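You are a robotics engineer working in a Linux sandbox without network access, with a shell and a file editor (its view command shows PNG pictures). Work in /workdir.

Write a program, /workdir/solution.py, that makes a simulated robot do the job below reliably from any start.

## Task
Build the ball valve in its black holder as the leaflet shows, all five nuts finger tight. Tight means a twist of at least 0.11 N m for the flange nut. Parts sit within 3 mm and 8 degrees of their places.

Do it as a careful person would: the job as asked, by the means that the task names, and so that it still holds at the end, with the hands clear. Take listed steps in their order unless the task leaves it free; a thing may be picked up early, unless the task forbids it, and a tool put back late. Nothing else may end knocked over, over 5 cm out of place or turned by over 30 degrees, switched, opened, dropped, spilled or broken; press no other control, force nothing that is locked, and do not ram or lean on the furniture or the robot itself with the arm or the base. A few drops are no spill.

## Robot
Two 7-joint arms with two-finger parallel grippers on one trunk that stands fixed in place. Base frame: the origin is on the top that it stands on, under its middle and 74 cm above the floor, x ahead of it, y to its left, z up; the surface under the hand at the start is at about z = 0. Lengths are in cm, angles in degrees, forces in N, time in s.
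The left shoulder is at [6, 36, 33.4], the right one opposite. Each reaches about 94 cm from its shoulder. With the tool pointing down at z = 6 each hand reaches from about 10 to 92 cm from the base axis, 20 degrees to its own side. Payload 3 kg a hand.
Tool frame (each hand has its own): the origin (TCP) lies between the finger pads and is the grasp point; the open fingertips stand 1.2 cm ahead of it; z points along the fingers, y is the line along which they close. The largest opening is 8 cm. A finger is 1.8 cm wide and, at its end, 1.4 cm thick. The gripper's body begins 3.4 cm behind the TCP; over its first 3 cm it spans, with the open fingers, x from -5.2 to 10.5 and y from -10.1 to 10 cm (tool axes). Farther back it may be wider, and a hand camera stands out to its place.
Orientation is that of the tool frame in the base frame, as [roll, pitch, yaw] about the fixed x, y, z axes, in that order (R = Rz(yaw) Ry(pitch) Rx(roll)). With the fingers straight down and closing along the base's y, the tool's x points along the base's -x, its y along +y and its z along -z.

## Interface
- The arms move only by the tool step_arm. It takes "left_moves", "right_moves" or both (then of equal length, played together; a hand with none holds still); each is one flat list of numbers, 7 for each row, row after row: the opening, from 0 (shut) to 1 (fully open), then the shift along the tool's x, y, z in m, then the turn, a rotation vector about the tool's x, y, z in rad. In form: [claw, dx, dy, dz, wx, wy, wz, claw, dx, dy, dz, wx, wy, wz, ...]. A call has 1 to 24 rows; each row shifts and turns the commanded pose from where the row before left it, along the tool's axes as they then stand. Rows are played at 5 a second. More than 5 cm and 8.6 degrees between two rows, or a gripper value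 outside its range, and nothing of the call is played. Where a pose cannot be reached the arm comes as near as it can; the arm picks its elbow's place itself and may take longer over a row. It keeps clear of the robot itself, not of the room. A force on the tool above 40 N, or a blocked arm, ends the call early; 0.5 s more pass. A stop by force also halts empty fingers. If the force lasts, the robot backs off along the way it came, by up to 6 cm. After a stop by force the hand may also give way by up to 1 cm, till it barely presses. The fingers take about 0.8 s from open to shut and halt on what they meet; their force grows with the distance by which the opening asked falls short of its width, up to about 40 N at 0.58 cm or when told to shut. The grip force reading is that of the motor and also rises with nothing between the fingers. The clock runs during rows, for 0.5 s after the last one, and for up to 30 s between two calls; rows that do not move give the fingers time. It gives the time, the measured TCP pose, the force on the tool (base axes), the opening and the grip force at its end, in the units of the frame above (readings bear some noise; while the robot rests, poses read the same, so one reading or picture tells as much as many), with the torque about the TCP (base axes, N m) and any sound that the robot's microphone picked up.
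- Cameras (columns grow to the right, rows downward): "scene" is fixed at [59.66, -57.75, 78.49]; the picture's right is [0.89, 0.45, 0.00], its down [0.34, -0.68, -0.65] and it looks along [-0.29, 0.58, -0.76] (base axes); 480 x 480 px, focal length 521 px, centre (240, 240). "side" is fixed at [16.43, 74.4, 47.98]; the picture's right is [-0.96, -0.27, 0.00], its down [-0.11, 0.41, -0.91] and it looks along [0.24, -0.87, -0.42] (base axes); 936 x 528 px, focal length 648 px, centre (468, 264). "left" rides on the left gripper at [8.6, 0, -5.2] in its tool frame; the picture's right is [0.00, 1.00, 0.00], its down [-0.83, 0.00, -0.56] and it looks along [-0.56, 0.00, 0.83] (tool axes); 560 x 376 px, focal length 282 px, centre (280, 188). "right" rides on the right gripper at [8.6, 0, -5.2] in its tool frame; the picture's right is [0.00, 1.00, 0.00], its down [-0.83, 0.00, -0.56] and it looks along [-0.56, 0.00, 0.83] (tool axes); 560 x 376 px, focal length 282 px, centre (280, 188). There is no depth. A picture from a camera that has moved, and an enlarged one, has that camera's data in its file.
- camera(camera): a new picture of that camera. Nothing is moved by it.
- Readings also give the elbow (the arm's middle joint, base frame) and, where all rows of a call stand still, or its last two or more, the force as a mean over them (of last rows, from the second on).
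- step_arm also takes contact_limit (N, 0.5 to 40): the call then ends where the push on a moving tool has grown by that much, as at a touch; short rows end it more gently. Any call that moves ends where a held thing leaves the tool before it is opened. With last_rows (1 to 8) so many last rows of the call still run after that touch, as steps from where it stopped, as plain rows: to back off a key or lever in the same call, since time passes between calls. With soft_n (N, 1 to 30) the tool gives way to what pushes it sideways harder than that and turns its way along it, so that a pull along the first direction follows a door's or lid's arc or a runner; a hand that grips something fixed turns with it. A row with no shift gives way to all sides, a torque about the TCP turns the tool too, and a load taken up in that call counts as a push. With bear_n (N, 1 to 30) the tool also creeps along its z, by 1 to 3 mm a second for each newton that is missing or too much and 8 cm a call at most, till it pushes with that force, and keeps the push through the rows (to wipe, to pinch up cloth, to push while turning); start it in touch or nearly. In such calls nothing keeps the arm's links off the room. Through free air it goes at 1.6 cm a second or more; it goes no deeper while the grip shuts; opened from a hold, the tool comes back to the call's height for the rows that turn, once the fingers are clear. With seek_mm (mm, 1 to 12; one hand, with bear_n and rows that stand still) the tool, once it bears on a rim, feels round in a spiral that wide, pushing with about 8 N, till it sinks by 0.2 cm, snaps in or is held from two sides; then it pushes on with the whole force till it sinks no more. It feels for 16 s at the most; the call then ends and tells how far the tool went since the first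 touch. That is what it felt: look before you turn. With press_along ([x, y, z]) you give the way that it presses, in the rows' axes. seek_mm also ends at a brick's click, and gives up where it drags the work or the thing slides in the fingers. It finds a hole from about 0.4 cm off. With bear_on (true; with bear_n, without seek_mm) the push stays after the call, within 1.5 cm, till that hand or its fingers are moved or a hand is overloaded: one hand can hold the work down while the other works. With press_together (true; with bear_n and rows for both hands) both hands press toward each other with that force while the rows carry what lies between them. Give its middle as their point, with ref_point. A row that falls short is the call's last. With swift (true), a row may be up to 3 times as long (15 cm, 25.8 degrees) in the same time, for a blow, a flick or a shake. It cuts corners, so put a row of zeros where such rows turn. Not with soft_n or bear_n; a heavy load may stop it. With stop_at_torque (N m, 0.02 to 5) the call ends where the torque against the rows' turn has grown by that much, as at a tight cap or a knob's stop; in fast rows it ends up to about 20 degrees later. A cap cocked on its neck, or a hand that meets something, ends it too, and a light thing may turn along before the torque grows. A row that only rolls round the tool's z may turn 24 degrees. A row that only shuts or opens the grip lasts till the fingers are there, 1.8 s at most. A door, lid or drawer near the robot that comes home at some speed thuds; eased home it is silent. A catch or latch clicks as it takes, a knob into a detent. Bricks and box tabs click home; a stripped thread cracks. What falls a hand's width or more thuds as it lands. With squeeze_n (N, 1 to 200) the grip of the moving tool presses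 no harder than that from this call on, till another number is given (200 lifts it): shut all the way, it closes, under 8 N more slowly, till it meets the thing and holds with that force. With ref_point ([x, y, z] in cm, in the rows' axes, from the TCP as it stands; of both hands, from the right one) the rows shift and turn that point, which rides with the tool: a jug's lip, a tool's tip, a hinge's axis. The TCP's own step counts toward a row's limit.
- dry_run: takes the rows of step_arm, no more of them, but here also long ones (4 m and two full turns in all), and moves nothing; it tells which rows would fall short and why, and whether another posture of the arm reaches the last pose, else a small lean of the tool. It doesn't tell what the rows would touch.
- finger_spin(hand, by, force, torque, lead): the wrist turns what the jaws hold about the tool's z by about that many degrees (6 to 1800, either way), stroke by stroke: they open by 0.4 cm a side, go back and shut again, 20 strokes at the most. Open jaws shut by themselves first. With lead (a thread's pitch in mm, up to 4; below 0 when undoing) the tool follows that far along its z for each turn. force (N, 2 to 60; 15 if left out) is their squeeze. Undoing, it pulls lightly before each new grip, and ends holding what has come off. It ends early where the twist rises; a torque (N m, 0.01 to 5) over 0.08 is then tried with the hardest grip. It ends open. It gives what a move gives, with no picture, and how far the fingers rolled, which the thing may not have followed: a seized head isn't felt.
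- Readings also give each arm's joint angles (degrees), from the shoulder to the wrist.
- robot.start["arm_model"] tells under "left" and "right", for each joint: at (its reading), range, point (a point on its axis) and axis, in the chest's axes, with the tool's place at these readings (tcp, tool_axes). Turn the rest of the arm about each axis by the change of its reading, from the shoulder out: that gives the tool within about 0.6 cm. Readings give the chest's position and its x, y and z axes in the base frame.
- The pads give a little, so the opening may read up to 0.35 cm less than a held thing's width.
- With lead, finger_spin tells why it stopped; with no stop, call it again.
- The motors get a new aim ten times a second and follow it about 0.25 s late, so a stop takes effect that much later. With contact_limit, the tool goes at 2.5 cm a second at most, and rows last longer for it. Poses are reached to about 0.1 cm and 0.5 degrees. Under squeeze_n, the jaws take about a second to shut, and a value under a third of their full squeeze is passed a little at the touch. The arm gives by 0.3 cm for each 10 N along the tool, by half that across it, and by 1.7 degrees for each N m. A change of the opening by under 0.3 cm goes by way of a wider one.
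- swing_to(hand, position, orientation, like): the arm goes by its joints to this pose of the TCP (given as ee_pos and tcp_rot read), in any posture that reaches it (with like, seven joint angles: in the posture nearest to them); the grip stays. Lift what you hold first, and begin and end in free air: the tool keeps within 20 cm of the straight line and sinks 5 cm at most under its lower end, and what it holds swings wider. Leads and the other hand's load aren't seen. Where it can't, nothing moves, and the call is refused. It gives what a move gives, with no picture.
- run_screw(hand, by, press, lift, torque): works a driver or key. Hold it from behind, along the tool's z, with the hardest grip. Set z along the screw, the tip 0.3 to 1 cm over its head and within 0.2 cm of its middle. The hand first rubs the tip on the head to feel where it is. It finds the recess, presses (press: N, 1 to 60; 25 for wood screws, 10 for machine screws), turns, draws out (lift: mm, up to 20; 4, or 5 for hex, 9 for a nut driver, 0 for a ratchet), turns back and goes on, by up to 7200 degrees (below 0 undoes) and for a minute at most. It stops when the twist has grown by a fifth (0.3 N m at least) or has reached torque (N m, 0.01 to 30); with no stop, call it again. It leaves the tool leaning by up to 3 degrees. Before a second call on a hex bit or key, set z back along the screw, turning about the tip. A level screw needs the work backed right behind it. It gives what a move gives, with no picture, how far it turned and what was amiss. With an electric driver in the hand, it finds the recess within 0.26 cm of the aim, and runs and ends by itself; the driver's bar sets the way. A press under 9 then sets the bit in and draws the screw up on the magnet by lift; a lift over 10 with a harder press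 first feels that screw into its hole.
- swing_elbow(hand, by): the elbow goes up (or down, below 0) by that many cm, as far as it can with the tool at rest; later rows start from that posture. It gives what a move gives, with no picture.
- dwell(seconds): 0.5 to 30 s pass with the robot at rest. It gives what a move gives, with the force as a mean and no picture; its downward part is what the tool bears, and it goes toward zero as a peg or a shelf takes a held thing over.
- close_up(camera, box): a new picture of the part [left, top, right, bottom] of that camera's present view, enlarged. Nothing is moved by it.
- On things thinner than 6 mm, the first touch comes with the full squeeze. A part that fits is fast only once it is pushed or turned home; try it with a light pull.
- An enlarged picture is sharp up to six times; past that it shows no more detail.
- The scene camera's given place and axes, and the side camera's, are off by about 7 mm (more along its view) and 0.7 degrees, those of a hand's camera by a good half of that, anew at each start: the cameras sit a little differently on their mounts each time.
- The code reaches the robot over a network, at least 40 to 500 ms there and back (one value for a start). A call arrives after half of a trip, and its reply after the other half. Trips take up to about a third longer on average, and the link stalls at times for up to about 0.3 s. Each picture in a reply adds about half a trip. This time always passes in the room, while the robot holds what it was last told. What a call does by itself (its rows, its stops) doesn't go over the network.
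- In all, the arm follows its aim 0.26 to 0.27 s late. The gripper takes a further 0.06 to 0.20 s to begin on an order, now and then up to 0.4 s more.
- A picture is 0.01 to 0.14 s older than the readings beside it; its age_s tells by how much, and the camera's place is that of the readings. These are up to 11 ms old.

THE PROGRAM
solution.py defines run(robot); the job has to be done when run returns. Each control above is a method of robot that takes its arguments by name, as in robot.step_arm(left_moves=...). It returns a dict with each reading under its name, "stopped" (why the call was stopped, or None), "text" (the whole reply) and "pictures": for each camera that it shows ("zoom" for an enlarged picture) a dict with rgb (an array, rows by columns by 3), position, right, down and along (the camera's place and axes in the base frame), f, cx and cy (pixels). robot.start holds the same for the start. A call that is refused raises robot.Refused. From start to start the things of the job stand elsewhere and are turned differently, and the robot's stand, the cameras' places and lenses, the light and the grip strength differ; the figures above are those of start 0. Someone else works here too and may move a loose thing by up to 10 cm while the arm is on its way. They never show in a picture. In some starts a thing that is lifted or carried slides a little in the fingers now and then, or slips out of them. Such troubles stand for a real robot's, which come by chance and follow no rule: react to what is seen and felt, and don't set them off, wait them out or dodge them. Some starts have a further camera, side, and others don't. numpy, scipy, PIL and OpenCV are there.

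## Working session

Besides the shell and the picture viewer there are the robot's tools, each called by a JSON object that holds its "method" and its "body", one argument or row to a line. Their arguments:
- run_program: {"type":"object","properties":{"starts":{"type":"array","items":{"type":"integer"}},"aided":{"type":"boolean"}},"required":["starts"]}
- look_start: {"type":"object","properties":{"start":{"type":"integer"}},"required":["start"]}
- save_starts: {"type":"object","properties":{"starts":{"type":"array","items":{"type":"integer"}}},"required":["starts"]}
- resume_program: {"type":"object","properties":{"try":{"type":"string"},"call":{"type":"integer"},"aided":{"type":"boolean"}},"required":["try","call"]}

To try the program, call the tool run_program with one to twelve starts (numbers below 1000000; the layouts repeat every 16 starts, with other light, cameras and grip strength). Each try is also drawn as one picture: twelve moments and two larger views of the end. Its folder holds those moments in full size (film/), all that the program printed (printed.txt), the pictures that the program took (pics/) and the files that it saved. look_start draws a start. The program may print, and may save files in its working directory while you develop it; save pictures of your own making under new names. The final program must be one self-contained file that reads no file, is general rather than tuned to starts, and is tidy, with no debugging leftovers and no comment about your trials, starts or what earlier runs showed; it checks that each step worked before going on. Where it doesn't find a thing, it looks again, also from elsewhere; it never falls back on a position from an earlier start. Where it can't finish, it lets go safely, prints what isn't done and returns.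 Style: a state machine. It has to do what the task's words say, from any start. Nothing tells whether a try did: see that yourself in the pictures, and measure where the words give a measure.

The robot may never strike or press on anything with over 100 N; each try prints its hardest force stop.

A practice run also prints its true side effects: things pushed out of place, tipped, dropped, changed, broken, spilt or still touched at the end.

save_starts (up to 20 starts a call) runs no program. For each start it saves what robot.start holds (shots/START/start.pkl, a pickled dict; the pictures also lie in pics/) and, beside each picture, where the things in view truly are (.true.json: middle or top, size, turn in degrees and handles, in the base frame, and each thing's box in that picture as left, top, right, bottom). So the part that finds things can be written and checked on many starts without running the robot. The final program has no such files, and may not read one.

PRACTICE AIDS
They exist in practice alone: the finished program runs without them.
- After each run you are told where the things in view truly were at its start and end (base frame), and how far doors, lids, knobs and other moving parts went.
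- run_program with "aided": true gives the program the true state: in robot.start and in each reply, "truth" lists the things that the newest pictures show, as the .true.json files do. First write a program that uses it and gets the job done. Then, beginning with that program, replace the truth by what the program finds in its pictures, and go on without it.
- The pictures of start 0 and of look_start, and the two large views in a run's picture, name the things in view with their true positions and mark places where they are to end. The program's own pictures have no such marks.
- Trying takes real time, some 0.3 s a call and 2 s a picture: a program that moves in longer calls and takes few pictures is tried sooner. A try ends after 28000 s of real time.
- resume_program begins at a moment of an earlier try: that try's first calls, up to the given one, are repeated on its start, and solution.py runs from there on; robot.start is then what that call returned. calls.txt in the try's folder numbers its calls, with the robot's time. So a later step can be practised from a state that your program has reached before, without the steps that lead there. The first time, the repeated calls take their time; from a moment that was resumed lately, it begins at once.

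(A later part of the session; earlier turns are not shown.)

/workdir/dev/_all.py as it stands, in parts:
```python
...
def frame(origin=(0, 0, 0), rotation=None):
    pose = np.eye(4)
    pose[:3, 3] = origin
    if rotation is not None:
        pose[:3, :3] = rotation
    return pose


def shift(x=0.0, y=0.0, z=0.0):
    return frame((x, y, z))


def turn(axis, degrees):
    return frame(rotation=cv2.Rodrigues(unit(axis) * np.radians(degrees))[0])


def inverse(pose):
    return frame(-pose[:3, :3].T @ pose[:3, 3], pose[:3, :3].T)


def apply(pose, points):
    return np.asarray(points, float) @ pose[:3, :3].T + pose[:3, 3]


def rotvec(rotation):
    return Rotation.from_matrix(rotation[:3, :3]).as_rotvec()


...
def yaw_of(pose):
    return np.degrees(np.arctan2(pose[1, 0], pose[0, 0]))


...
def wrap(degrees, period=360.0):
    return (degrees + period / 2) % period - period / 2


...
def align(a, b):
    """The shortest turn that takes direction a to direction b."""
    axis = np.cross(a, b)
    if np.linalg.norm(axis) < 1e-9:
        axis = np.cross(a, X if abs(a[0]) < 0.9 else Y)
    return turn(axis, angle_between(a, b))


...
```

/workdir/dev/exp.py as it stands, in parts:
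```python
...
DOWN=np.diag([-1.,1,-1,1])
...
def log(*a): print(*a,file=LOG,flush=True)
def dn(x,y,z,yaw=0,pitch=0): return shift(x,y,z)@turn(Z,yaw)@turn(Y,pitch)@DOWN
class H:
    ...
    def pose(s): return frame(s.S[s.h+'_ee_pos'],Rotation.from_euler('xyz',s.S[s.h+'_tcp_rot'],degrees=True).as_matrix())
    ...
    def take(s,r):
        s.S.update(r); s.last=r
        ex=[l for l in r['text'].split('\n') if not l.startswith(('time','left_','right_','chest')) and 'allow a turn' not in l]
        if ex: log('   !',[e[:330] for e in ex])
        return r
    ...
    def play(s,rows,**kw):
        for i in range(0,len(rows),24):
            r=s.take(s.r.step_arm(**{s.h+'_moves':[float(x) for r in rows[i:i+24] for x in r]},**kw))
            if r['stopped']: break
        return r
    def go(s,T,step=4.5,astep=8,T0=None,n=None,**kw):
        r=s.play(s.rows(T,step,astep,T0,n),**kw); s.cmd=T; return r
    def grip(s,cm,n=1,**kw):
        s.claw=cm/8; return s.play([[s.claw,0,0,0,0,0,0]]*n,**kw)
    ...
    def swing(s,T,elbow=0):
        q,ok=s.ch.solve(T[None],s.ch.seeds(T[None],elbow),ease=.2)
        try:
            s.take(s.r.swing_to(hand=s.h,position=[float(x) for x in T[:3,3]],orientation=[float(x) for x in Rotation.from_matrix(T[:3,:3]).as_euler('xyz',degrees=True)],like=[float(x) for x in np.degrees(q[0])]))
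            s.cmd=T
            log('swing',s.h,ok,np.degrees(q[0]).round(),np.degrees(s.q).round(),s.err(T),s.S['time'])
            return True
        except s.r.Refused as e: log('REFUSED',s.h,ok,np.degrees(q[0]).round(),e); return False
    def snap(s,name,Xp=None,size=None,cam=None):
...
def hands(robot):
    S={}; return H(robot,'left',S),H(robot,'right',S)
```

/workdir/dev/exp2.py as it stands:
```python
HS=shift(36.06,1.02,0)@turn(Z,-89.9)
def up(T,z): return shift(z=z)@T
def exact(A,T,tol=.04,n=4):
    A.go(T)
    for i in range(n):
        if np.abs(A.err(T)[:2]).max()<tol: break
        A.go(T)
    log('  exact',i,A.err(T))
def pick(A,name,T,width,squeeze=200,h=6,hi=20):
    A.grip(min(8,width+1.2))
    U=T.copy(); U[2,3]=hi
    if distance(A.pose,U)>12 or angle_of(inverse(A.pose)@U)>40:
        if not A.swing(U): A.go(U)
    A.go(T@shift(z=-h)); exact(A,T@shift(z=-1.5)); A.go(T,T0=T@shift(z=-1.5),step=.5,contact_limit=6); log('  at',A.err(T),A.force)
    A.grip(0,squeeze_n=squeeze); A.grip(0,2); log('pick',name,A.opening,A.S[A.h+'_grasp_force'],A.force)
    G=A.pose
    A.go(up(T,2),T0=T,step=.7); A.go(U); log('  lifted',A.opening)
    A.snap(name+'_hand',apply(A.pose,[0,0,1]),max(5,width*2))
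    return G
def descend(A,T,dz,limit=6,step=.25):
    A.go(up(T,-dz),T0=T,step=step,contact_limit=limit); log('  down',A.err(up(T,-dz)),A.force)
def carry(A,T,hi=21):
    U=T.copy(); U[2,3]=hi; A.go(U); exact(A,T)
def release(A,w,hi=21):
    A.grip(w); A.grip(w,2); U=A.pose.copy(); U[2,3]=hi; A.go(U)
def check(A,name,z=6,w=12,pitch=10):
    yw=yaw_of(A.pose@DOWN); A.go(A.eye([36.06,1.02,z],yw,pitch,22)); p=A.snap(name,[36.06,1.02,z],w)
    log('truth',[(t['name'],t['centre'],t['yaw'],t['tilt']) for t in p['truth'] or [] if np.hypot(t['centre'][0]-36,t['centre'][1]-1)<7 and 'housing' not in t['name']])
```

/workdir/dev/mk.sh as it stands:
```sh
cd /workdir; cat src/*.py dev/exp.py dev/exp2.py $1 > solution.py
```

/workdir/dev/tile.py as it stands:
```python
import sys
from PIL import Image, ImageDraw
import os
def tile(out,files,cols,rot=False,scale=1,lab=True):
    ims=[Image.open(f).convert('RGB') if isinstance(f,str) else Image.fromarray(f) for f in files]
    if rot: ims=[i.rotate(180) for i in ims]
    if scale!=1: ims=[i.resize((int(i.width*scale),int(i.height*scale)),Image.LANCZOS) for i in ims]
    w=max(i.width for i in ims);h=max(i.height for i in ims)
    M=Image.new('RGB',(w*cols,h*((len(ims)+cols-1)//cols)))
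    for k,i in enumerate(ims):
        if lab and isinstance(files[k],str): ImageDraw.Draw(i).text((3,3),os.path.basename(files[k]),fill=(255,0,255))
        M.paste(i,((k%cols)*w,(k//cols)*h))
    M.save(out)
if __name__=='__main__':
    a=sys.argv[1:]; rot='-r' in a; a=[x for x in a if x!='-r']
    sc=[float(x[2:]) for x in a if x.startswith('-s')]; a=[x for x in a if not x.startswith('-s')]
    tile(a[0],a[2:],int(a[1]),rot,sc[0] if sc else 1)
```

{"method": "resume_program", "body": {
  "try": "006_start0",
  "call": 90,
  "aided": true
}}

```text
start 0: the program ran to its end; ended at 203 s after 80 calls; force stops 5, the hardest at 55 N; side effects: bv nut3 is still touched; picture: runs/007_start0/film.png
truly, at the start (base frame, cm): valve seat middle [29.5, 17.5, 2.7], turned -90.0 degrees; valve seat middle [29.5, 24.0, 2.7], turned -90.0 degrees; valve ball middle [22.2, 5.1, 5.8], turned 38.0 degrees; thrust washer middle [37.0, 17.5, 1.8], turned -90.0 degrees; bonnet gasket middle [41.9, 25.3, 1.5], turned -91.0 degrees; valve bonnet middle [9.1, -20.8, 1.6], turned -77.0 degrees; packing ring middle [45.0, 2.1, 0.4], turned -151.0 degrees; gland bush middle [16.8, -23.5, 0.6], turned -166.0 degrees; valve lever middle [36.1, -20.2, 1.6], turned -101.0 degrees; steel washer middle [43.5, 17.5, 1.7], turned -90.0 degrees; flange nut middle [18.3, -0.9, 0.6], turned -80.0 degrees; flange nut middle [35.0, -9.3, 0.6], turned 123.0 degrees; flange nut middle [62.0, -22.3, 0.6], turned -164.0 degrees; flange nut middle [44.1, -5.6, 0.6], turned -36.0 degrees; flange nut middle [39.2, -35.1, 1.4], turned -19.0 degrees; leaflet middle [62.1, 5.6, 13.3], turned -96.0 degrees
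truly, at the end (base frame, cm): valve seat middle [35.9, -0.9, 4.0], turned -90.0 degrees; valve seat middle [36.0, 2.9, 4.0], turned -90.0 degrees; valve ball middle [36.0, 1.1, 7.4], turned 76.0 degrees; thrust washer middle [36.0, 1.1, 6.0], turned -108.0 degrees; bonnet gasket middle [41.9, 25.3, 1.5], turned -91.0 degrees; valve bonnet middle [9.1, -20.8, 1.6], turned -77.0 degrees; packing ring middle [45.0, 2.1, 0.4], turned -151.0 degrees; gland bush middle [16.8, -23.5, 0.6], turned -166.0 degrees; valve lever middle [36.1, -20.2, 1.6], turned -101.0 degrees; steel washer middle [43.5, 17.5, 1.7], turned -90.0 degrees; flange nut middle [18.3, -0.9, 0.6], turned -80.0 degrees; flange nut middle [35.0, -9.3, 0.6], turned 123.0 degrees; flange nut middle [62.0, -22.3, 0.6], turned -164.0 degrees; flange nut middle [34.2, -2.6, 9.2], turned 32.0 degrees; flange nut middle [39.2, -35.1, 1.4], turned -19.0 degrees; ball valve housing middle [36.0, 1.0, 5.0], turned -90.0 degrees
```

```bash
cd /workdir; R=$(ls -d runs/* | tail -1); grep -v "^swing\|^left\|^chest" $R/log.txt | sed "s/('valve seat[^)]*), //g" | cut -c1-250 ; tail -1 $R/calls.txt;  python3 dev/tile.py v/a.png 4 -r -s0.75 $R/gasket_hand.png $R/gasket_over.png $R/gasket_in.png $R/bonnet_hand.png $R/bonnet_over.png $R/bonnet_in.png $R/nut_over.png $R/nut_on.png
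```

```text
  exact 3 [-0.03 -0.   -0.01  0.34 -0.16  0.2 ]
   ! ["stopped in row 3 (left hand): the force on the tool changed by as much as was asked; the commanded pose now lies on the row's line, as far along as the tool got"]
  at [ 0.12 -0.02  0.41  0.33 -0.26  0.2 ] [-0.8 -0.5  2. ]
pick gasket 0.01 27.8 [-0.3 -0.8 -0.1]
  lifted 0.01
  exact 3 [ 0.08  0.01 -0.02 -0.1  -0.1  -0.2 ]
  exact 0 [ 0.01  0.02  0.03 -0.    0.2  -0.2 ]
   ! ["stopped in row 10 (left hand): the force on the tool changed by as much as was asked; the commanded pose now lies on the row's line, as far along as the tool got"]
  down [ 0.04 -0.08  0.52  0.1   0.1  -0.2 ] [-0.5  0.4  0.6]
truth [('valve ball', [36.0, 1.0, 7.4], 87.0, 0), ('thrust washer', [36.1, 1.0, 6.0], -94.0, 0)]
   ! ['left hand out of reach, approached as far as the arm can: row 5 (row 5: the arm would meet the other arm; short by 0.6 cm and 0.0 degrees)']
   ! ['left hand out of reach, approached as far as the arm can: row 1 (row 1: the arm would meet the other arm; short by 3.5 cm and 0.0 degrees)']
   ! ['left hand out of reach, approached as far as the arm can: row 1 (row 1: the arm would meet the other arm; short by 3.8 cm and 0.0 degrees)']
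   ! ['left hand out of reach, approached as far as the arm can: row 1 (row 1: the arm would meet the other arm; short by 3.8 cm and 0.0 degrees)']
   ! ['left hand out of reach, approached as far as the arm can: row 1 (row 1: the arm would meet the other arm; short by 3.7 cm and 0.0 degrees)']
   ! ['left hand out of reach, approached as far as the arm can: row 1 (row 1: the arm would meet the other arm; short by 3.8 cm and 0.0 degrees)']
   ! ['left hand out of reach, approached as far as the arm can: row 1 (row 1: the arm would meet the other arm; short by 3.7 cm and 0.0 degrees)']
  exact 3 [ 3.59  2.46 14.28 -0.26  0.25 -0.  ]
  at [ 3.65  2.41 14.29 -0.24  0.15 -0.1 ] [-0.8  0.3 -0.5]
pick bonnet 0.0 30.6 [-0.2 -0.3 -0.4]
   ! ['left hand out of reach, approached as far as the arm can: row 1 (row 1: the arm would meet the other arm; short by 2.1 cm and 0.0 degrees)']
  lifted 0.0
  exact 3 [-0.01 -0.03 -0.03 -0.2   0.1  -0.2 ]
   ! ["stopped in row 7 (left hand): the force on the tool changed by as much as was asked; the commanded pose now lies on the row's line, as far along as the tool got"]
   ! ['stops so far: 1, the hardest at 54 N', 'stopped in row 1 (left hand): the force on the tool passed its limit at 54 N (the readings are from after the stop); the commanded pose is now the measured one']
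   ! ['stops so far: 2, the hardest at 54 N', 'stopped in row 1 (left hand): the force on the tool passed its limit at 41 N (the readings are from after the stop); the commanded pose is now the measured one']
   ! ['stops so far: 3, the hardest at 54 N', 'stopped in row 1 (left hand): the force on the tool passed its limit at 44 N (the readings are from after the stop); the commanded pose is now the measured one']
   ! ['stops so far: 4, the hardest at 54 N', 'stopped in row 1 (left hand): the force on the tool passed its limit at 50 N (the readings are from after the stop); the commanded pose is now the measured one']
   ! ['stops so far: 5, the hardest at 55 N', 'stopped in row 1 (left hand): the force on the tool passed its limit at 55 N (the readings are from after the stop); the commanded pose is now the measured one']
  exact 3 [ 0.76 -0.69  2.31 -0.1  -0.7   0.  ]
   ! ['stops so far: 5, the hardest at 55 N', "stopped in row 2 (left hand): the force on the tool changed by as much as was asked; the commanded pose now lies on the row's line, as far along as the tool got"]
  down [ 0.74 -0.68  4.63 -0.2  -0.7   0.  ] [-0.9  0.2  2.4]
   ! ['stops so far: 5, the hardest at 55 N']
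   ! ['stops so far: 5, the hardest at 55 N']
   ! ['stops so far: 5, the hardest at 55 N']
   ! ['stops so far: 5, the hardest at 55 N']
truth [('valve ball', [36.0, 1.1, 7.4], 76.0, 0), ('thrust washer', [36.0, 1.1, 6.0], -108.0, 0)]
   ! ['stops so far: 5, the hardest at 55 N']
   ! ['stops so far: 5, the hardest at 55 N']
   ! ['stops so far: 5, the hardest at 55 N']
   ! ['stops so far: 5, the hardest at 55 N']
   ! ['stops so far: 5, the hardest at 55 N']
   ! ['stops so far: 5, the hardest at 55 N']
  exact 1 [ 0.02  0.03 -0.15 -0.42 -0.16 -0.4 ]
   ! ['stops so far: 5, the hardest at 55 N', "stopped in row 4 (right hand): the force on the tool changed by as much as was asked; the commanded pose now lies on the row's line, as far along as the tool got"]
  at [ 0.05 -0.01 -0.05 -0.31 -0.07 -0.3 ] [-0.2 -0.6  0.6]
   ! ['stops so far: 5, the hardest at 55 N']
   ! ['stops so far: 5, the hardest at 55 N']
pick nut 1.24 40.0 [1.5 0.6 0.3]
   ! ['stops so far: 5, the hardest at 55 N']
   ! ['stops so far: 5, the hardest at 55 N']
  lifted 1.24
   ! ['stops so far: 5, the hardest at 55 N']
   ! ['stops so far: 5, the hardest at 55 N']
  exact 0 [-0.01 -0.01 -0.02 -0.05 -0.09  0.2 ]
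   ! ['stops so far: 5, the hardest at 55 N', "stopped in row 9 (right hand): the force on the tool changed by as much as was asked; the commanded pose now lies on the row's line, as far along as the tool got"]
  down [ 0.05  0.04  0.46 -0.05 -0.09  0.2 ] [-0.5  1.1  1. ]
time: 203.2
right_ee_pos: [34.24, -2.49, 10.04]
right_tcp_rot: [180.0, 0.0, -118.2]
right_contact_force: [-1.9, 2.0, 1.7]
right_mean force: [-0.8, 1.61, 0.8]
right_wrist_torque: [0.02, 0.03, 0.0]
right_opening: 1.24
right_grasp_force: 39.9
right_joint angles: [38.4, 9.2, 10.7, 149.1, -4.6, 21.8, -8.6]
right_elbow: [15.37, -26.7, 63.1]
stops so far: 5, the hardest at 55 N
170 203.2 s dwell
```

View /workdir/v/a.png

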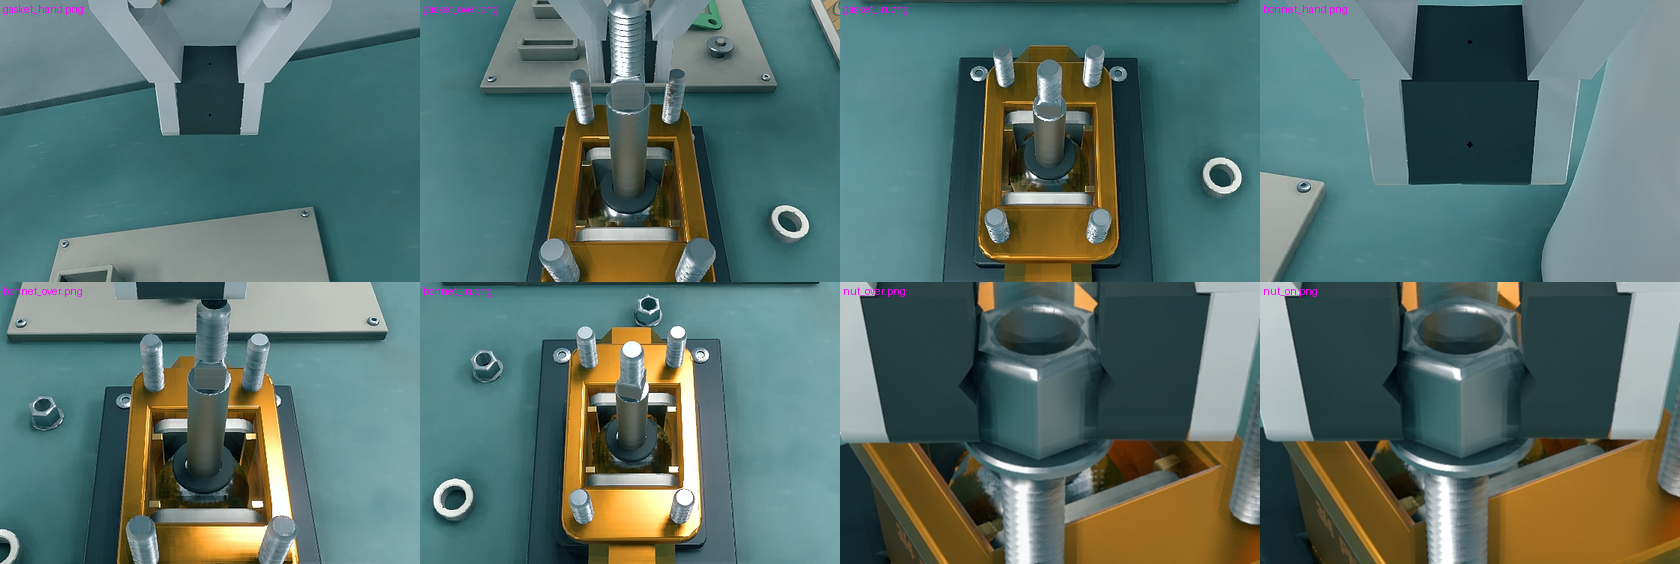

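```bash
cd /workdir
sed -i "s|if not l.startswith(('time','left_','right_','chest'))|if not l.startswith(('time','left_','right_','chest','stops so'))|; s|log('   !',\[e\[:330\] for e in ex\])|log('   !',['touch' if 'changed by as much' in e else e[:400] for e in ex])|" dev/exp.py
sed -i "s|    G=A.pose$|    G=A.pose; assert A.opening>.3|; s|if np.hypot(t\['centre'\]\[0\]-36,t\['centre'\]\[1\]-1)<7 and 'housing' not in t\['name'\]|if np.hypot(t['centre'][0]-36,t['centre'][1]-1)<7 and 'housing' not in t['name'] and 'seat' not in t['name'] and 'thrust' not in t['name']|" dev/exp2.py
cat > dev/e1.py <<'E'
def run(robot):
    L,R=hands(robot); L.claw=L.opening/8
    R.swing(dn(20,-72,40,-70))
    G=frame((41.925,25.368,1.35))@align(Z,np.array([.19,-.002,.982]))@turn(Z,-90.8)
    T=shift(41.925,25.368,0.8)@turn(Z,-90.8)@dn(-2.9,0,1.2+.02,180)
    g=inverse(G)@pick(L,'gasket',T,5.6)
    T=HS@shift(z=14)@g; carry(L,T); T2=up(T,-4.8); L.go(T2,step=.5,contact_limit=6); exact(L,T2,n=2); L.snap('gasket_over',apply(HS,[0,0,9]),12); descend(L,T2,2.8,step=.3); release(L,6.8); check(L,'gasket_in',8,16)
    B=shift(9.1,-20.81,0)@turn(Z,-76.8); g=dn(0,0,1.2+1.8,0)
    L.go(dn(28,-8,22,-77)); L.go(up(B@g,15))
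    g=inverse(B)@pick(L,'bonnet',B@g,2.8,hi=18)
    L.go(dn(28,-8,22,-77))
    T=HS@shift(z=13.8)@g; carry(L,T); T2=up(T,-4.6); L.go(T2,step=.5,contact_limit=6); assert not L.last['stopped']; exact(L,T2,n=2); L.snap('bonnet_over',apply(HS,[0,0,9]),12); descend(L,T2,2.4,step=.3); release(L,4); check(L,'bonnet_in',8,16)
    L.swing(dn(20,72,40,70))
    N=shift(44.21,-5.63,0)@turn(Z,-65.3+60); g=dn(0,0,1.2+.25,0)
    pick(R,'nut',N@g,1.3)
    yw=np.degrees(np.arctan2(1.9,-3.5))
    T=HS@shift(3.5,-1.9,9.1)@turn(Z,yw)@g; carry(R,T); R.snap('nut_over',apply(T,[0,0,1]),5); descend(R,T,1.0,step=.1,limit=4); R.snap('nut_on',apply(T,[0,0,1.5]),5)
    log(R.pose[:3,3],R.S['right_tcp_rot'],R.S['time'])
    R.take(robot.finger_spin(hand='right',by=360,force=15,torque=.13,lead=1.25)); log(R.pose[:3,3],R.S['right_tcp_rot'],R.opening,R.S['time'])
    R.snap('nut_spun',apply(T,[0,0,1.5]),5)
E
sh dev/mk.sh dev/e1.py
```

```text
(no output)
```

{"method": "resume_program", "body": {
  "try": "006_start0",
  "call": 90,
  "aided": true
}}

```text
start 0: the program crashed; ended at 163 s after 44 calls; force stops 1, the hardest at 40 N; side effects: none; picture: runs/008_start0/film.png
truly, at the start (base frame, cm): valve seat middle [29.5, 17.5, 2.7], turned -90.0 degrees; valve seat middle [29.5, 24.0, 2.7], turned -90.0 degrees; valve ball middle [22.2, 5.1, 5.8], turned 38.0 degrees; thrust washer middle [37.0, 17.5, 1.8], turned -90.0 degrees; bonnet gasket middle [41.9, 25.3, 1.5], turned -91.0 degrees; valve bonnet middle [9.1, -20.8, 1.6], turned -77.0 degrees; packing ring middle [45.0, 2.1, 0.4], turned -151.0 degrees; gland bush middle [16.8, -23.5, 0.6], turned -166.0 degrees; valve lever middle [36.1, -20.2, 1.6], turned -101.0 degrees; steel washer middle [43.5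, 17.5, 1.7], turned -90.0 degrees; flange nut middle [18.3, -0.9, 0.6], turned -80.0 degrees; flange nut middle [35.0, -9.3, 0.6], turned 123.0 degrees; flange nut middle [62.0, -22.3, 0.6], turned -164.0 degrees; flange nut middle [44.1, -5.6, 0.6], turned -36.0 degrees; flange nut middle [39.2, -35.1, 1.4], turned -19.0 degrees; leaflet middle [62.1, 5.6, 13.3], turned -96.0 degrees
truly, at the end (base frame, cm): valve seat middle [36.0, -0.9, 4.0], turned -90.0 degrees; valve seat middle [36.1, 2.9, 4.0], turned -90.0 degrees; valve ball middle [36.1, 1.0, 7.4], turned 90.0 degrees; thrust washer middle [36.1, 1.0, 6.0], turned -91.0 degrees; bonnet gasket middle [36.1, 1.0, 6.4], turned -90.0 degrees; valve bonnet middle [9.1, -20.8, 1.6], turned -77.0 degrees; packing ring middle [45.0, 2.1, 0.4], turned -151.0 degrees; gland bush middle [16.8, -23.5, 0.6], turned -166.0 degrees; valve lever middle [36.1, -20.2, 1.6], turned -101.0 degrees; steel washer middle [43.5, 17.5, 1.7], turned -90.0 degrees; flange nut middle [18.3, -0.9, 0.6], turned -80.0 degrees; flange nut middle [35.0, -9.3, 0.6], turned 123.0 degrees; flange nut middle [62.0, -22.3, 0.6], turned -164.0 degrees; flange nut middle [44.1, -5.6, 0.6], turned -36.0 degrees; flange nut middle [39.2, -35.1, 1.4], turned -19.0 degrees; ball valve housing middle [36.0, 1.0, 5.0], turned -90.0 degrees
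Traceback (most recent call last):
  File "solution.py", line 606, in run
    g=inverse(B)@pick(L,'bonnet',B@g,2.8,hi=18)
                 ~~~~^^^^^^^^^^^^^^^^^^^^^^^^^^
  File "solution.py", line 584, in pick
    G=A.pose; assert A.opening>.3
                     ^^^^^^^^^^^^
AssertionError
```

```bash
cd /workdir; R=$(ls -d runs/* | tail -1); grep -v "^swing" $R/log.txt | cut -c1-450 ; tail -3 $R/calls.txt;  python3 dev/tile.py v/a.png 4 -r -s0.75 $R/gasket_hand.png $R/gasket_over.png $R/gasket_in.png $R/bonnet_hand.png $R/bonnet_over.png $R/bonnet_in.png $R/nut_on.png $R/nut_spun.png
```

```text
  exact 3 [-0.04 -0.08 -0.05  0.1   0.2  -0.1 ]
   ! ['touch']
  at [-0.01 -0.04  0.01  0.1  -0.   -0.1 ] [-0.1 -0.6  0.3]
pick gasket 5.42 40.4 [-0.2  0.8  0. ]
  lifted 5.42
  exact 3 [-0.02 -0.06 -0.01 -0.25 -0.05 -0.12]
  exact 1 [ 0.11 -0.   -0.01  0.25  0.25 -0.12]
   ! ['stopped in row 8 (left hand): the force on the tool passed its limit at 40 N (the readings are from after the stop); the commanded pose is now the measured one']
  down [ 0.05  0.07  1.02  0.25  0.25 -0.12] [-0.2 -0.1  0.1]
truth [('valve ball', [36.1, 1.0, 7.4], 90.0, 0), ('bonnet gasket', [36.1, 1.0, 6.4], -90.0, 0)]
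   ! ['left hand out of reach, approached as far as the arm can: row 6 (row 6: the arm would meet the other arm; short by 2.8 cm and 0.0 degrees)']
   ! ['left hand out of reach, approached as far as the arm can: row 1 (row 1: the arm would meet the other arm; short by 2.9 cm and 0.0 degrees)']
   ! ['left hand out of reach, approached as far as the arm can: row 1 (row 1: the arm would meet the other arm; short by 3.6 cm and 0.0 degrees)']
   ! ['left hand out of reach, approached as far as the arm can: row 1 (row 1: the arm would meet the other arm; short by 3.4 cm and 0.0 degrees)']
   ! ['left hand out of reach, approached as far as the arm can: row 1 (row 1: the arm would meet the other arm; short by 3.5 cm and 0.0 degrees)']
   ! ['left hand out of reach, approached as far as the arm can: row 1 (row 1: the arm would meet the other arm; short by 3.5 cm and 0.0 degrees)']
   ! ['left hand out of reach, approached as far as the arm can: row 1 (row 1: the arm would meet the other arm; short by 3.5 cm and 0.0 degrees)']
  exact 3 [ 2.23  1.42 13.72 -0.17 -0.14  0.1 ]
  at [ 2.19  1.44 13.7  -0.17 -0.14  0.1 ] [0.5 0.2 0.3]
pick bonnet 0.01 29.3 [0.2 0.2 0.2]
132 161.0 s step_arm
133 162.2 s step_arm
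134 163.2 s step_armTraceback (most recent call last):
  File "/workdir/dev/tile.py", line 17, in <module>
    tile(a[0],a[2:],int(a[1]),rot,sc[0] if sc else 1)
    ~~~~^^^^^^^^^^^^^^^^^^^^^^^^^^^^^^^^^^^^^^^^^^^^^
  File "/workdir/dev/tile.py", line 5, in tile
    ims=[Image.open(f).convert('RGB') if isinstance(f,str) else Image.fromarray(f) for f in files]
         ~~~~~~~~~~^^^
    fp = builtins.open(filename, "rb")
FileNotFoundError: [Errno 2] No such file or directory: 'runs/008_start0/bonnet_hand.png'
```

View /workdir/v/a.png

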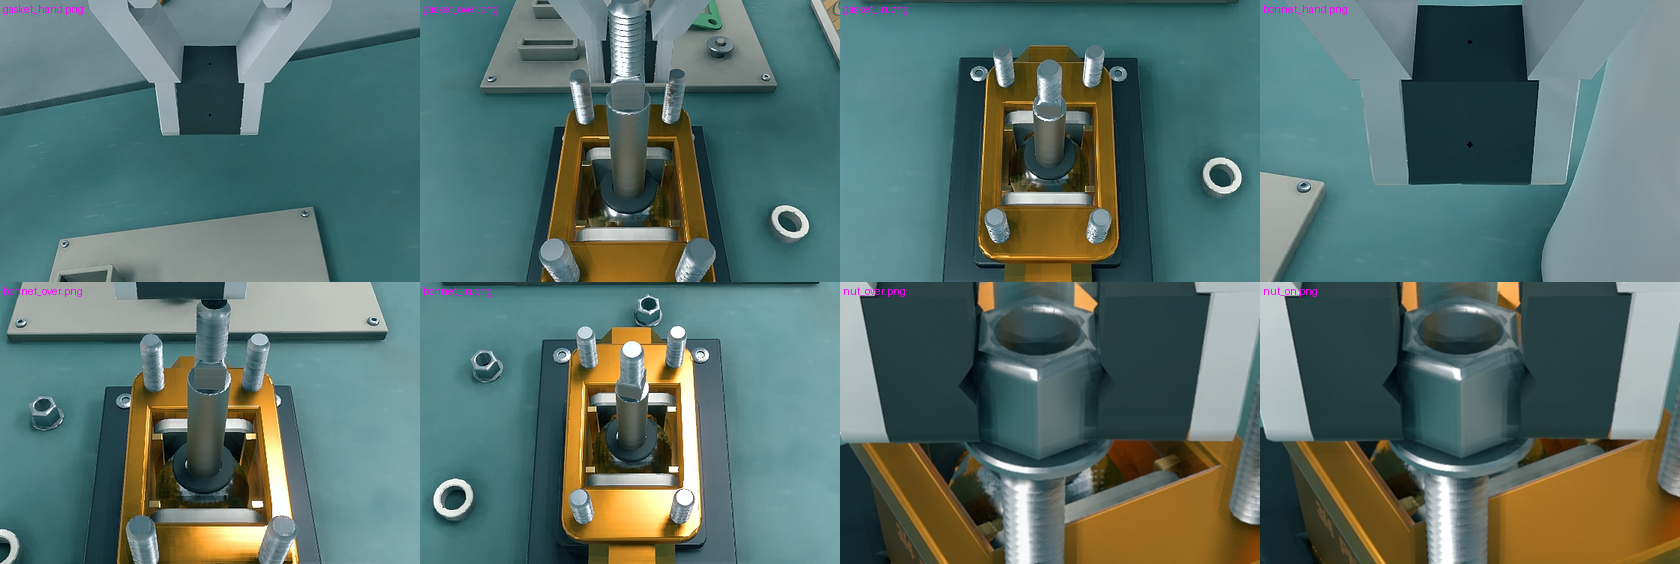

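```bash
cd /workdir
grep -n "close_up" runs/008_start0/calls.txt | tail -2
cat > dev/e1.py <<'E'
def dry(A,poses):
    P=[A.pose]+poses
    rows=[[A.claw,*((inverse(a)@b)[:3,3]/100),*rotvec(inverse(a)@b)] for a,b in zip(P,P[1:])]
    r=A.r.dry_run(**{A.h+'_moves':[float(x) for r in rows for x in r]}); return r
def run(robot):
    L,R=hands(robot); L.claw=L.opening/8
    R.swing(dn(6,-78,40,-90))
    B=shift(9.1,-20.81,0)@turn(Z,-76.8)
    L.go(dn(28,-8,22,-77))
    for pt in (0,-10,-20,10):
        T=B@dn(0,0,2.,0,pt)@shift(z=-1); r=dry(L,[up(T,15),up(T,7),T]); log(pt,{k:v for k,v in r.items() if k not in('truth','pictures')})
    g=dn(0,0,2.,0,-15)@shift(z=-1)
    L.go(up(B@g,15))
    g=inverse(B)@pick(L,'bonnet',B@g,2.8,hi=18)
    L.go(dn(28,-8,22,-77))
    T=HS@shift(z=13.8)@g; carry(L,T); T2=up(T,-4.6); L.go(T2,step=.3,contact_limit=6); assert not L.last['stopped']; exact(L,T2,n=2); L.snap('bonnet_over',apply(HS,[0,0,9]),12); descend(L,T2,2.4,step=.15); release(L,4); check(L,'bonnet_in',8,16)
    L.swing(dn(20,72,40,70))
    N=shift(44.21,-5.63,0)@turn(Z,-65.3+60); g=dn(0,0,1.2+.25,0)
    pick(R,'nut',N@g,1.3)
    yw=np.degrees(np.arctan2(1.9,-3.5))
    T=HS@shift(3.5,-1.9,9.1)@turn(Z,yw)@g; carry(R,T); R.snap('nut_over',apply(T,[0,0,1]),5); descend(R,T,1.0,step=.1,limit=4); R.snap('nut_on',apply(T,[0,0,1.5]),5)
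    log(R.pose[:3,3],R.S['right_tcp_rot'],R.S['time'])
    R.take(robot.finger_spin(hand='right',by=360,force=15,torque=.13,lead=1.25)); log(R.pose[:3,3],R.S['right_tcp_rot'],R.opening,R.S['time'])
    R.snap('nut_spun',apply(T,[0,0,1.5]),5)
E
sh dev/mk.sh dev/e1.py
```

```text
116:116 139.9 s close_up
122:122 146.9 s close_up
```

{"method": "resume_program", "body": {
  "try": "008_start0",
  "call": 121,
  "aided": true
}}

```text
start 0: the program ran to its end; ended at 230 s after 59 calls; force stops 1, the hardest at 40 N; side effects: bv bonnet is still touched; bv ball is still touched; picture: runs/009_start0/film.png
truly, at the start (base frame, cm): valve seat middle [29.5, 17.5, 2.7], turned -90.0 degrees; valve seat middle [29.5, 24.0, 2.7], turned -90.0 degrees; valve ball middle [22.2, 5.1, 5.8], turned 38.0 degrees; thrust washer middle [37.0, 17.5, 1.8], turned -90.0 degrees; bonnet gasket middle [41.9, 25.3, 1.5], turned -91.0 degrees; valve bonnet middle [9.1, -20.8, 1.6], turned -77.0 degrees; packing ring middle [45.0, 2.1, 0.4], turned -151.0 degrees; gland bush middle [16.8, -23.5, 0.6], turned -166.0 degrees; valve lever middle [36.1, -20.2, 1.6], turned -101.0 degrees; steel washer middle [43.5, 17.5, 1.7], turned -90.0 degrees; flange nut middle [18.3, -0.9, 0.6], turned -80.0 degrees; flange nut middle [35.0, -9.3, 0.6], turned 123.0 degrees; flange nut middle [62.0, -22.3, 0.6], turned -164.0 degrees; flange nut middle [44.1, -5.6, 0.6], turned -36.0 degrees; flange nut middle [39.2, -35.1, 1.4], turned -19.0 degrees; leaflet middle [62.1, 5.6, 13.3], turned -96.0 degrees
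truly, at the end (base frame, cm): valve seat middle [36.0, -0.9, 4.0], turned -90.0 degrees; valve seat middle [36.1, 2.9, 4.0], turned -90.0 degrees; valve ball middle [36.1, 1.0, 7.4], turned 95.0 degrees; thrust washer middle [36.0, 1.0, 6.1], turned -87.0 degrees; bonnet gasket middle [36.1, 1.0, 6.4], turned -90.0 degrees; valve bonnet middle [36.1, 1.0, 8.1], turned -90.0 degrees; packing ring middle [45.0, 2.1, 0.4], turned -151.0 degrees; gland bush middle [16.8, -23.5, 0.6], turned -166.0 degrees; valve lever middle [36.1, -20.2, 1.6], turned -101.0 degrees; steel washer middle [43.5, 17.5, 1.7], turned -90.0 degrees; flange nut middle [18.3, -0.9, 0.6], turned -80.0 degrees; flange nut middle [35.0, -9.3, 0.6], turned 123.0 degrees; flange nut middle [62.0, -22.3, 0.6], turned -164.0 degrees; flange nut middle [34.1, -2.5, 8.8], turned -40.0 degrees; flange nut middle [39.2, -35.1, 1.4], turned -19.0 degrees; ball valve housing middle [36.0, 1.0, 5.0], turned -90.0 degrees
```

```bash
cd /workdir; R=$(ls -d runs/* | tail -1); grep -v "^swing" $R/log.txt | cut -c1-650 ; tail -3 $R/calls.txt; python3 dev/tile.py v/a.png 4 -r -s0.75 runs/008_start0/gasket_hand.png runs/008_start0/gasket_over.png runs/008_start0/gasket_in.png $R/bonnet_hand.png $R/bonnet_over.png $R/bonnet_in.png $R/nut_on.png $R/nut_spun.png || rm v/a.png
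```

```text
0 {'stopped': None, 'text': 'left hand would fall short: row 1, 2, 3 (row 1: the arm would meet the other arm; short by 1.2 cm and 0.0 degrees; no clear posture reaches the last pose from here; it does with the tool turned by [-3.0, 15.0, 0.0] degrees about the base axes)', 'left hand would fall short': 'row 1, 2, 3 (row 1: the arm would meet the other arm; short by 1.2 cm and 0.0 degrees; no clear posture reaches the last pose from here; it does with the tool turned by [-3.0, 15.0, 0.0] degrees about the base axes)'}
-10 {'stopped': None, 'text': 'every row is in reach', 'every row is in reach': ''}
-20 {'stopped': None, 'text': 'every row is in reach', 'every row is in reach': ''}
10 {'stopped': None, 'text': 'left hand would fall short: row 1, 2, 3 (row 1: the arm would meet the other arm; short by 4.1 cm and 2.0 degrees; no clear posture reaches the last pose from here; it does with the tool turned by [-13.0, 8.0, 2.0] degrees about the base axes)', 'left hand would fall short': 'row 1, 2, 3 (row 1: the arm would meet the other arm; short by 4.1 cm and 2.0 degrees; no clear posture reaches the last pose from here; it does with the tool turned by [-13.0, 8.0, 2.0] degrees about the base axes)'}
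  exact 3 [ 0.04 -0.04 -0.02  0.   -0.    0.2 ]
  at [ 0.04  0.02  0.09  0.   -0.    0.2 ] [-0.2  0.4  0. ]
pick bonnet 2.78 40.2 [0.9 0.3 0.3]
  lifted 2.78
  exact 2 [ 0.04 -0.02  0.08  0.    0.    0.  ]
  exact 0 [ 0.01 -0.02 -0.06  0.    0.    0.  ]
   ! ['touch']
  down [-0.01 -0.01  1.66 -0.1   0.1  -0.13] [-0.2  0.4 -3.3]
truth [('valve ball', [36.1, 1.0, 7.4], 90.0, 0), ('bonnet gasket', [36.1, 1.0, 6.4], -90.0, 0), ('valve bonnet', [36.1, 1.0, 8.1], -90.0, 0)]
  exact 3 [ 0.   -0.03  0.03  0.08 -0.21 -0.2 ]
  at [ 0.01  0.02 -0.05  0.09 -0.11  0.  ] [-0.2 -1.2  0.1]
pick nut 1.24 39.6 [ 0.3 -0.1  0. ]
  lifted 1.24
  exact 3 [-0.08  0.02  0.01  0.05  0.31 -0.  ]
   ! ['touch']
  down [-0.03  0.02  0.04  0.31 -0.05 -0.1 ] [-0.5  0.6  0.3]
[34.14 -2.46  9.59] [179.9, 0.3, -118.5] 215.9
   ! ['fingers rolled: 64.0', 'strokes: 3', 'stopped: the twist at the wrist rose to the torque asked for']
[34.03 -2.48  9.73] [179.6, 0.7, 170.2] 2.18 230.0
178 216.0 s close_up
179 230.0 s finger_spin
180 230.1 s close_up
```

View /workdir/v/a.png

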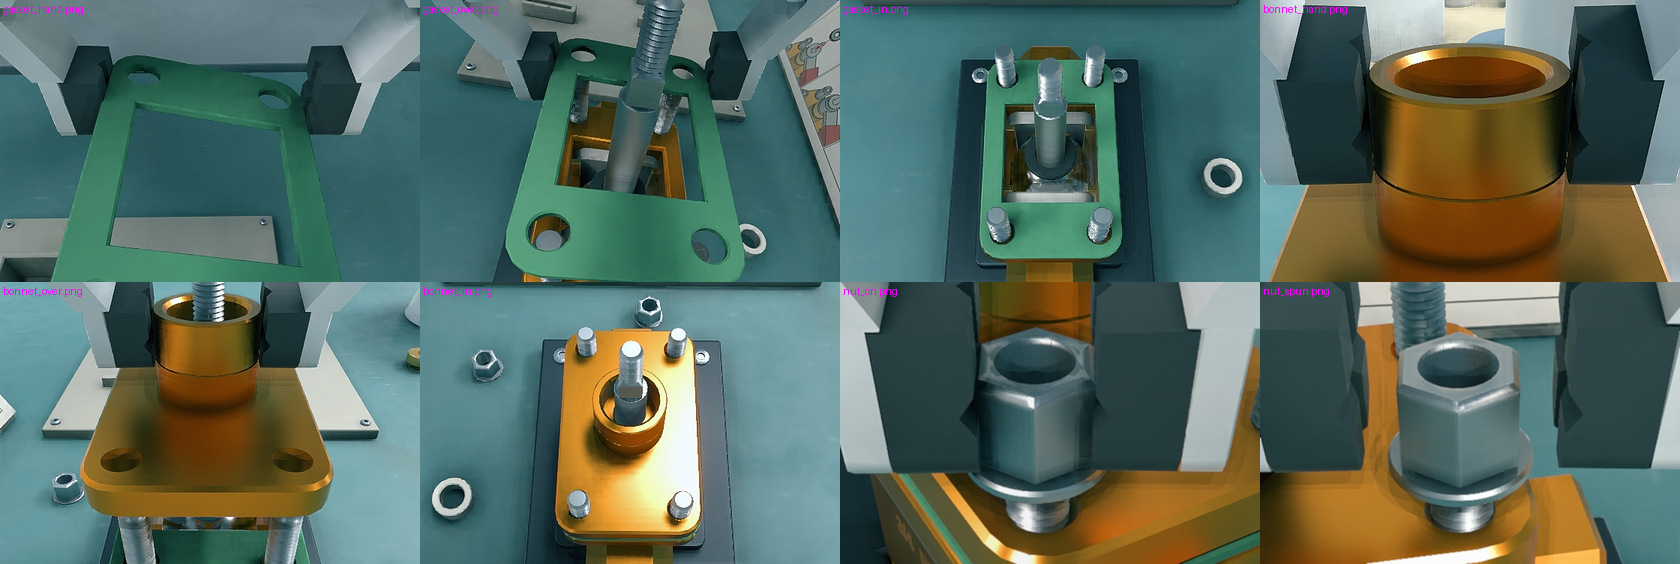

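```bash
cd /workdir
cat > dev/e1.py <<'E'
def st(R,tag):
    p=R.snap(tag,apply(R.pose,[0,0,1.5]),6)
    log(tag,R.pose[:3,3],'phi %.1f'%wrap(yaw_of(R.pose@DOWN)-61.6),R.opening,R.S['time'],R.force,R.S['right_wrist_torque'],[(t['centre'],t['yaw'],t['tilt']) for t in p['truth'] if t['name']=='flange nut' and t['centre'][2]>5])
def run(robot):
    L,R=hands(robot); R.claw=0
    st(R,'a')
    R.go(R.pose@turn(Z,-42)); st(R,'b')
    for by in (60,90,200,720,1800,1800):
        R.take(robot.finger_spin(hand='right',by=by,force=15,torque=.2,lead=1.25)); st(R,'s%d'%by)
        if 'twist' in R.last['text']: break
        R.claw=R.opening/8
        T=R.pose; R.go(T@turn(Z,wrap(yaw_of(R.pose@DOWN)-61.6-42)))
E
sh dev/mk.sh dev/e1.py
```

```text
(no output)
```

{"method": "resume_program", "body": {
  "try": "009_start0",
  "call": 177,
  "aided": true
}}

```text
start 0: the program ran to its end; ended at 398 s after 20 calls; force stops 0; side effects: bv bonnet is still touched; picture: runs/010_start0/film.png
truly, at the start (base frame, cm): valve seat middle [29.5, 17.5, 2.7], turned -90.0 degrees; valve seat middle [29.5, 24.0, 2.7], turned -90.0 degrees; valve ball middle [22.2, 5.1, 5.8], turned 38.0 degrees; thrust washer middle [37.0, 17.5, 1.8], turned -90.0 degrees; bonnet gasket middle [41.9, 25.3, 1.5], turned -91.0 degrees; valve bonnet middle [9.1, -20.8, 1.6], turned -77.0 degrees; packing ring middle [45.0, 2.1, 0.4], turned -151.0 degrees; gland bush middle [16.8, -23.5, 0.6], turned -166.0 degrees; valve lever middle [36.1, -20.2, 1.6], turned -101.0 degrees; steel washer middle [43.5, 17.5, 1.7], turned -90.0 degrees; flange nut middle [18.3, -0.9, 0.6], turned -80.0 degrees; flange nut middle [35.0, -9.3, 0.6], turned 123.0 degrees; flange nut middle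 [62.0, -22.3, 0.6], turned -164.0 degrees; flange nut middle [44.1, -5.6, 0.6], turned -36.0 degrees; flange nut middle [39.2, -35.1, 1.4], turned -19.0 degrees; leaflet middle [62.1, 5.6, 13.3], turned -96.0 degrees
truly, at the end (base frame, cm): valve seat middle [35.9, -0.9, 4.0], turned -90.0 degrees; valve seat middle [36.0, 2.9, 4.0], turned -91.0 degrees; valve ball middle [36.0, 1.0, 7.4], turned 77.0 degrees; thrust washer middle [36.0, 1.0, 6.0], turned -104.0 degrees; bonnet gasket middle [36.1, 1.0, 6.4], turned -91.0 degrees; valve bonnet middle [36.1, 1.0, 8.1], turned -91.0 degrees; packing ring middle [45.0, 2.1, 0.4], turned -151.0 degrees; gland bush middle [16.8, -23.5, 0.6], turned -166.0 degrees; valve lever middle [36.1, -20.2, 1.6], turned -101.0 degrees; steel washer middle [43.5, 17.5, 1.7], turned -90.0 degrees; flange nut middle [18.3, -0.9, 0.6], turned -80.0 degrees; flange nut middle [35.0, -9.3, 0.6], turned 123.0 degrees; flange nut middle [62.0, -22.3, 0.6], turned -164.0 degrees; flange nut middle [34.1, -2.5, 8.0], turned 22.0 degrees; flange nut middle [39.2, -35.1, 1.4], turned -19.0 degrees; ball valve housing middle [36.0, 1.0, 5.0], turned -90.0 degrees
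```

```bash
cd /workdir; R=$(ls -d runs/* | tail -1); grep -v "^swing" $R/log.txt | cut -c1-450 ; tail -1 $R/calls.txt
```

```text
a [34.14 -2.48  9.97] phi -0.2 1.24 215.1 [1.  0.5 0.1] [-0.01, -0.01, -0.01] [([34.1, -2.6, 9.2], 32.0, 0)]
b [34.11 -2.54 10.02] phi 41.6 1.24 217.2 [ 0.3 -0.7  0.8] [-0.02, -0.02, 0.04] [([34.1, -2.6, 9.2], 74.0, 0)]
   ! ['fingers rolled: 60.0', 'strokes: 1']
s60 [34.15 -2.54 10.02] phi -17.9 2.18 223.7 [-0.1  0.1 -0.2] [0.0, 0.0, -0.01] [([34.1, -2.5, 8.8], 13.0, 0)]
   ! ['fingers rolled: 90.0', 'strokes: 2']
s90 [34.06 -2.54  9.93] phi -48.2 2.18 233.8 [ 0.8 -0.2  0.3] [0.01, 0.02, 0.01] [([34.1, -2.5, 8.8], -77.0, 0)]
   ! ['fingers rolled: 200.0', 'strokes: 3']
s200 [34.1  -2.55  9.9 ] phi 21.9 2.4 255.5 [ 0.3 -0.6  0.5] [0.03, 0.02, 0.01] [([34.1, -2.5, 8.7], 84.0, 0)]
   ! ['fingers rolled: 720.0', 'strokes: 6']
s720 [34.07 -2.54  9.8 ] phi 40.3 2.18 307.1 [-0.3 -0.3 -0.8] [0.0, -0.01, -0.01] [([34.1, -2.5, 8.4], 72.0, 0)]
   ! ['fingers rolled: 1050.0', 'strokes: 7']
s1800 [34.02 -2.48  9.79] phi -110.0 2.18 369.9 [-0.9 -0.7  0.7] [-0.03, 0.01, -0.02] [([34.0, -2.5, 8.1], 102.0, 0)]
   ! ['fingers rolled: 128.0', 'strokes: 3', 'stopped: the twist at the wrist rose to the torque asked for']
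s1800 [33.95 -2.52  9.76] phi -70.4 2.33 397.7 [-0.4 -1.8  0.2] [-0.02, -0.02, -0.03] [([34.1, -2.5, 8.0], 22.0, 0)]
197 397.8 s close_up
```

```bash
cd /workdir
cat >> dev/exp2.py <<'E'
import time
T00=time.time()
def tm(A): return 'sim %.0f real %.0f'%(A.S['time'],time.time()-T00)
def strokes(A,n,deg,shut=1.1,opn=2.1,**kw):
    k=int(np.ceil(deg/23.9)); a=np.radians(deg)/k; dz=.00125*deg/360/k
    one=[[shut/8,0,0,0,0,0,0]]+[[shut/8,0,0,dz,0,0,a]]*k+[[opn/8,0,0,0,0,0,0]]+[[opn/8,0,0,0,0,0,-a]]*k
    A.claw=opn/8
    return A.play(one*n,**kw)
E
cat > dev/e1.py <<'E'
def st(R,tag,pic=True):
    tr=''
    if pic:
        p=R.snap(tag,apply(R.pose,[0,0,1.5]),6); tr=[(t['name'][-4:],t['centre'],t['yaw'],t['tilt']) for t in p['truth'] if t['name'] in('flange nut','valve lever','valve ball') and t['centre'][2]>5]
    log(tag,R.pose[:3,3],'phi %.1f'%wrap(yaw_of(R.pose@DOWN)-61.6),R.opening,R.S['right_grasp_force'],tm(R),R.force,R.S['right_wrist_torque'],tr)
def run(robot):
    L,R=hands(robot); R.claw=0
    st(R,'a')
    R.grip(2.1); R.go(HS@shift(3.5,-1.9,8.2)@turn(Z,151.5+45)@dn(0,0,1.45)); st(R,'b')
    for i in range(16):
        r=strokes(R,2,90,stop_at_torque=.1); st(R,'s%d'%i,i%4==0 or r['stopped'])
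        if r['stopped']: break
    R.grip(2.1); R.go(HS@shift(3.5,-1.9,7.35)@turn(Z,151.5+wrap(yaw_of(R.pose@DOWN)-61.6+1,60)*0)@dn(0,0,1.45)); R.grip(0); st(R,'g')
    R.go(R.pose@turn(Z,30),astep=1.5,stop_at_torque=.2); st(R,'t'); release(R,2.2)
    for name,P,tip,w,zend in [('pack',shift(45.02,2.15,0),.1,2.0,9.8),('bush',shift(16.84,-23.46,0),.55,2.8,9.4)]:
        A=R
        if name=='bush': R.swing(dn(6,-78,40,-90)); A=L; L.swing(dn(28,-8,22,-77))
        g=dn(0,0,1.2+tip); P=P@turn(Z,-77 if A is L else 50)
        g=inverse(P)@pick(A,name,P@g,w)
        T=shift(36.06,1.02,13.6)@turn(Z,-77 if A is L else 50)@g; carry(A,T); descend(A,T,13.6-zend,step=.15); release(A,w+.8); check(A,name+'_in',9,12); log(tm(A))
    P=shift(43.56,17.52,1.6)@turn(Z,-30)
    LV=frame((37.097,-15.262,1.2))@align(Z,np.array([-.055,-.012,.998]))@turn(Z,-100.7)
    L.swing(dn(36,40,30,0))
    g=dn(0,0,1.2+.1)
    R.swing(dn(37,-15,22,-100)); g=inverse(LV)@pick(R,'lever',LV@g,2.6)
    T=HS@shift(z=13.6)@g; carry(R,T); R.snap('lever_over',apply(T,[0,0,1]),6); descend(R,T,3.2,step=.15); release(R,3.4); check(R,'lever_in',10,16); log(tm(R))
    R.swing(dn(36,-40,30,0))
    g=inverse(P)@pick(L,'steel',P@dn(0,0,1.2-.2),2.2)
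    T=shift(36.06,1.02,13.6)@turn(Z,-30)@g; carry(L,T); descend(L,T,1.8,step=.15); release(L,3); check(L,'steel_in',11,10); L.swing(dn(36,40,30,0))
    N=shift(35.05,-9.3,0)@turn(Z,123+30-120); g=dn(0,0,1.45)
    N=shift(39.25,-35.1,.8)@turn(Z,-19+30)
    pick(R,'nut5',N@g,1.3)
    T=shift(36.06,1.02,13.6)@turn(Z,60)@g; carry(R,T); descend(R,T,1.2,step=.1,limit=4); st(R,'n5')
    for i in range(3):
        r=strokes(R,2,120,stop_at_torque=.1); st(R,'n5s%d'%i)
E
sh dev/mk.sh dev/e1.py
```

```text
(no output)
```

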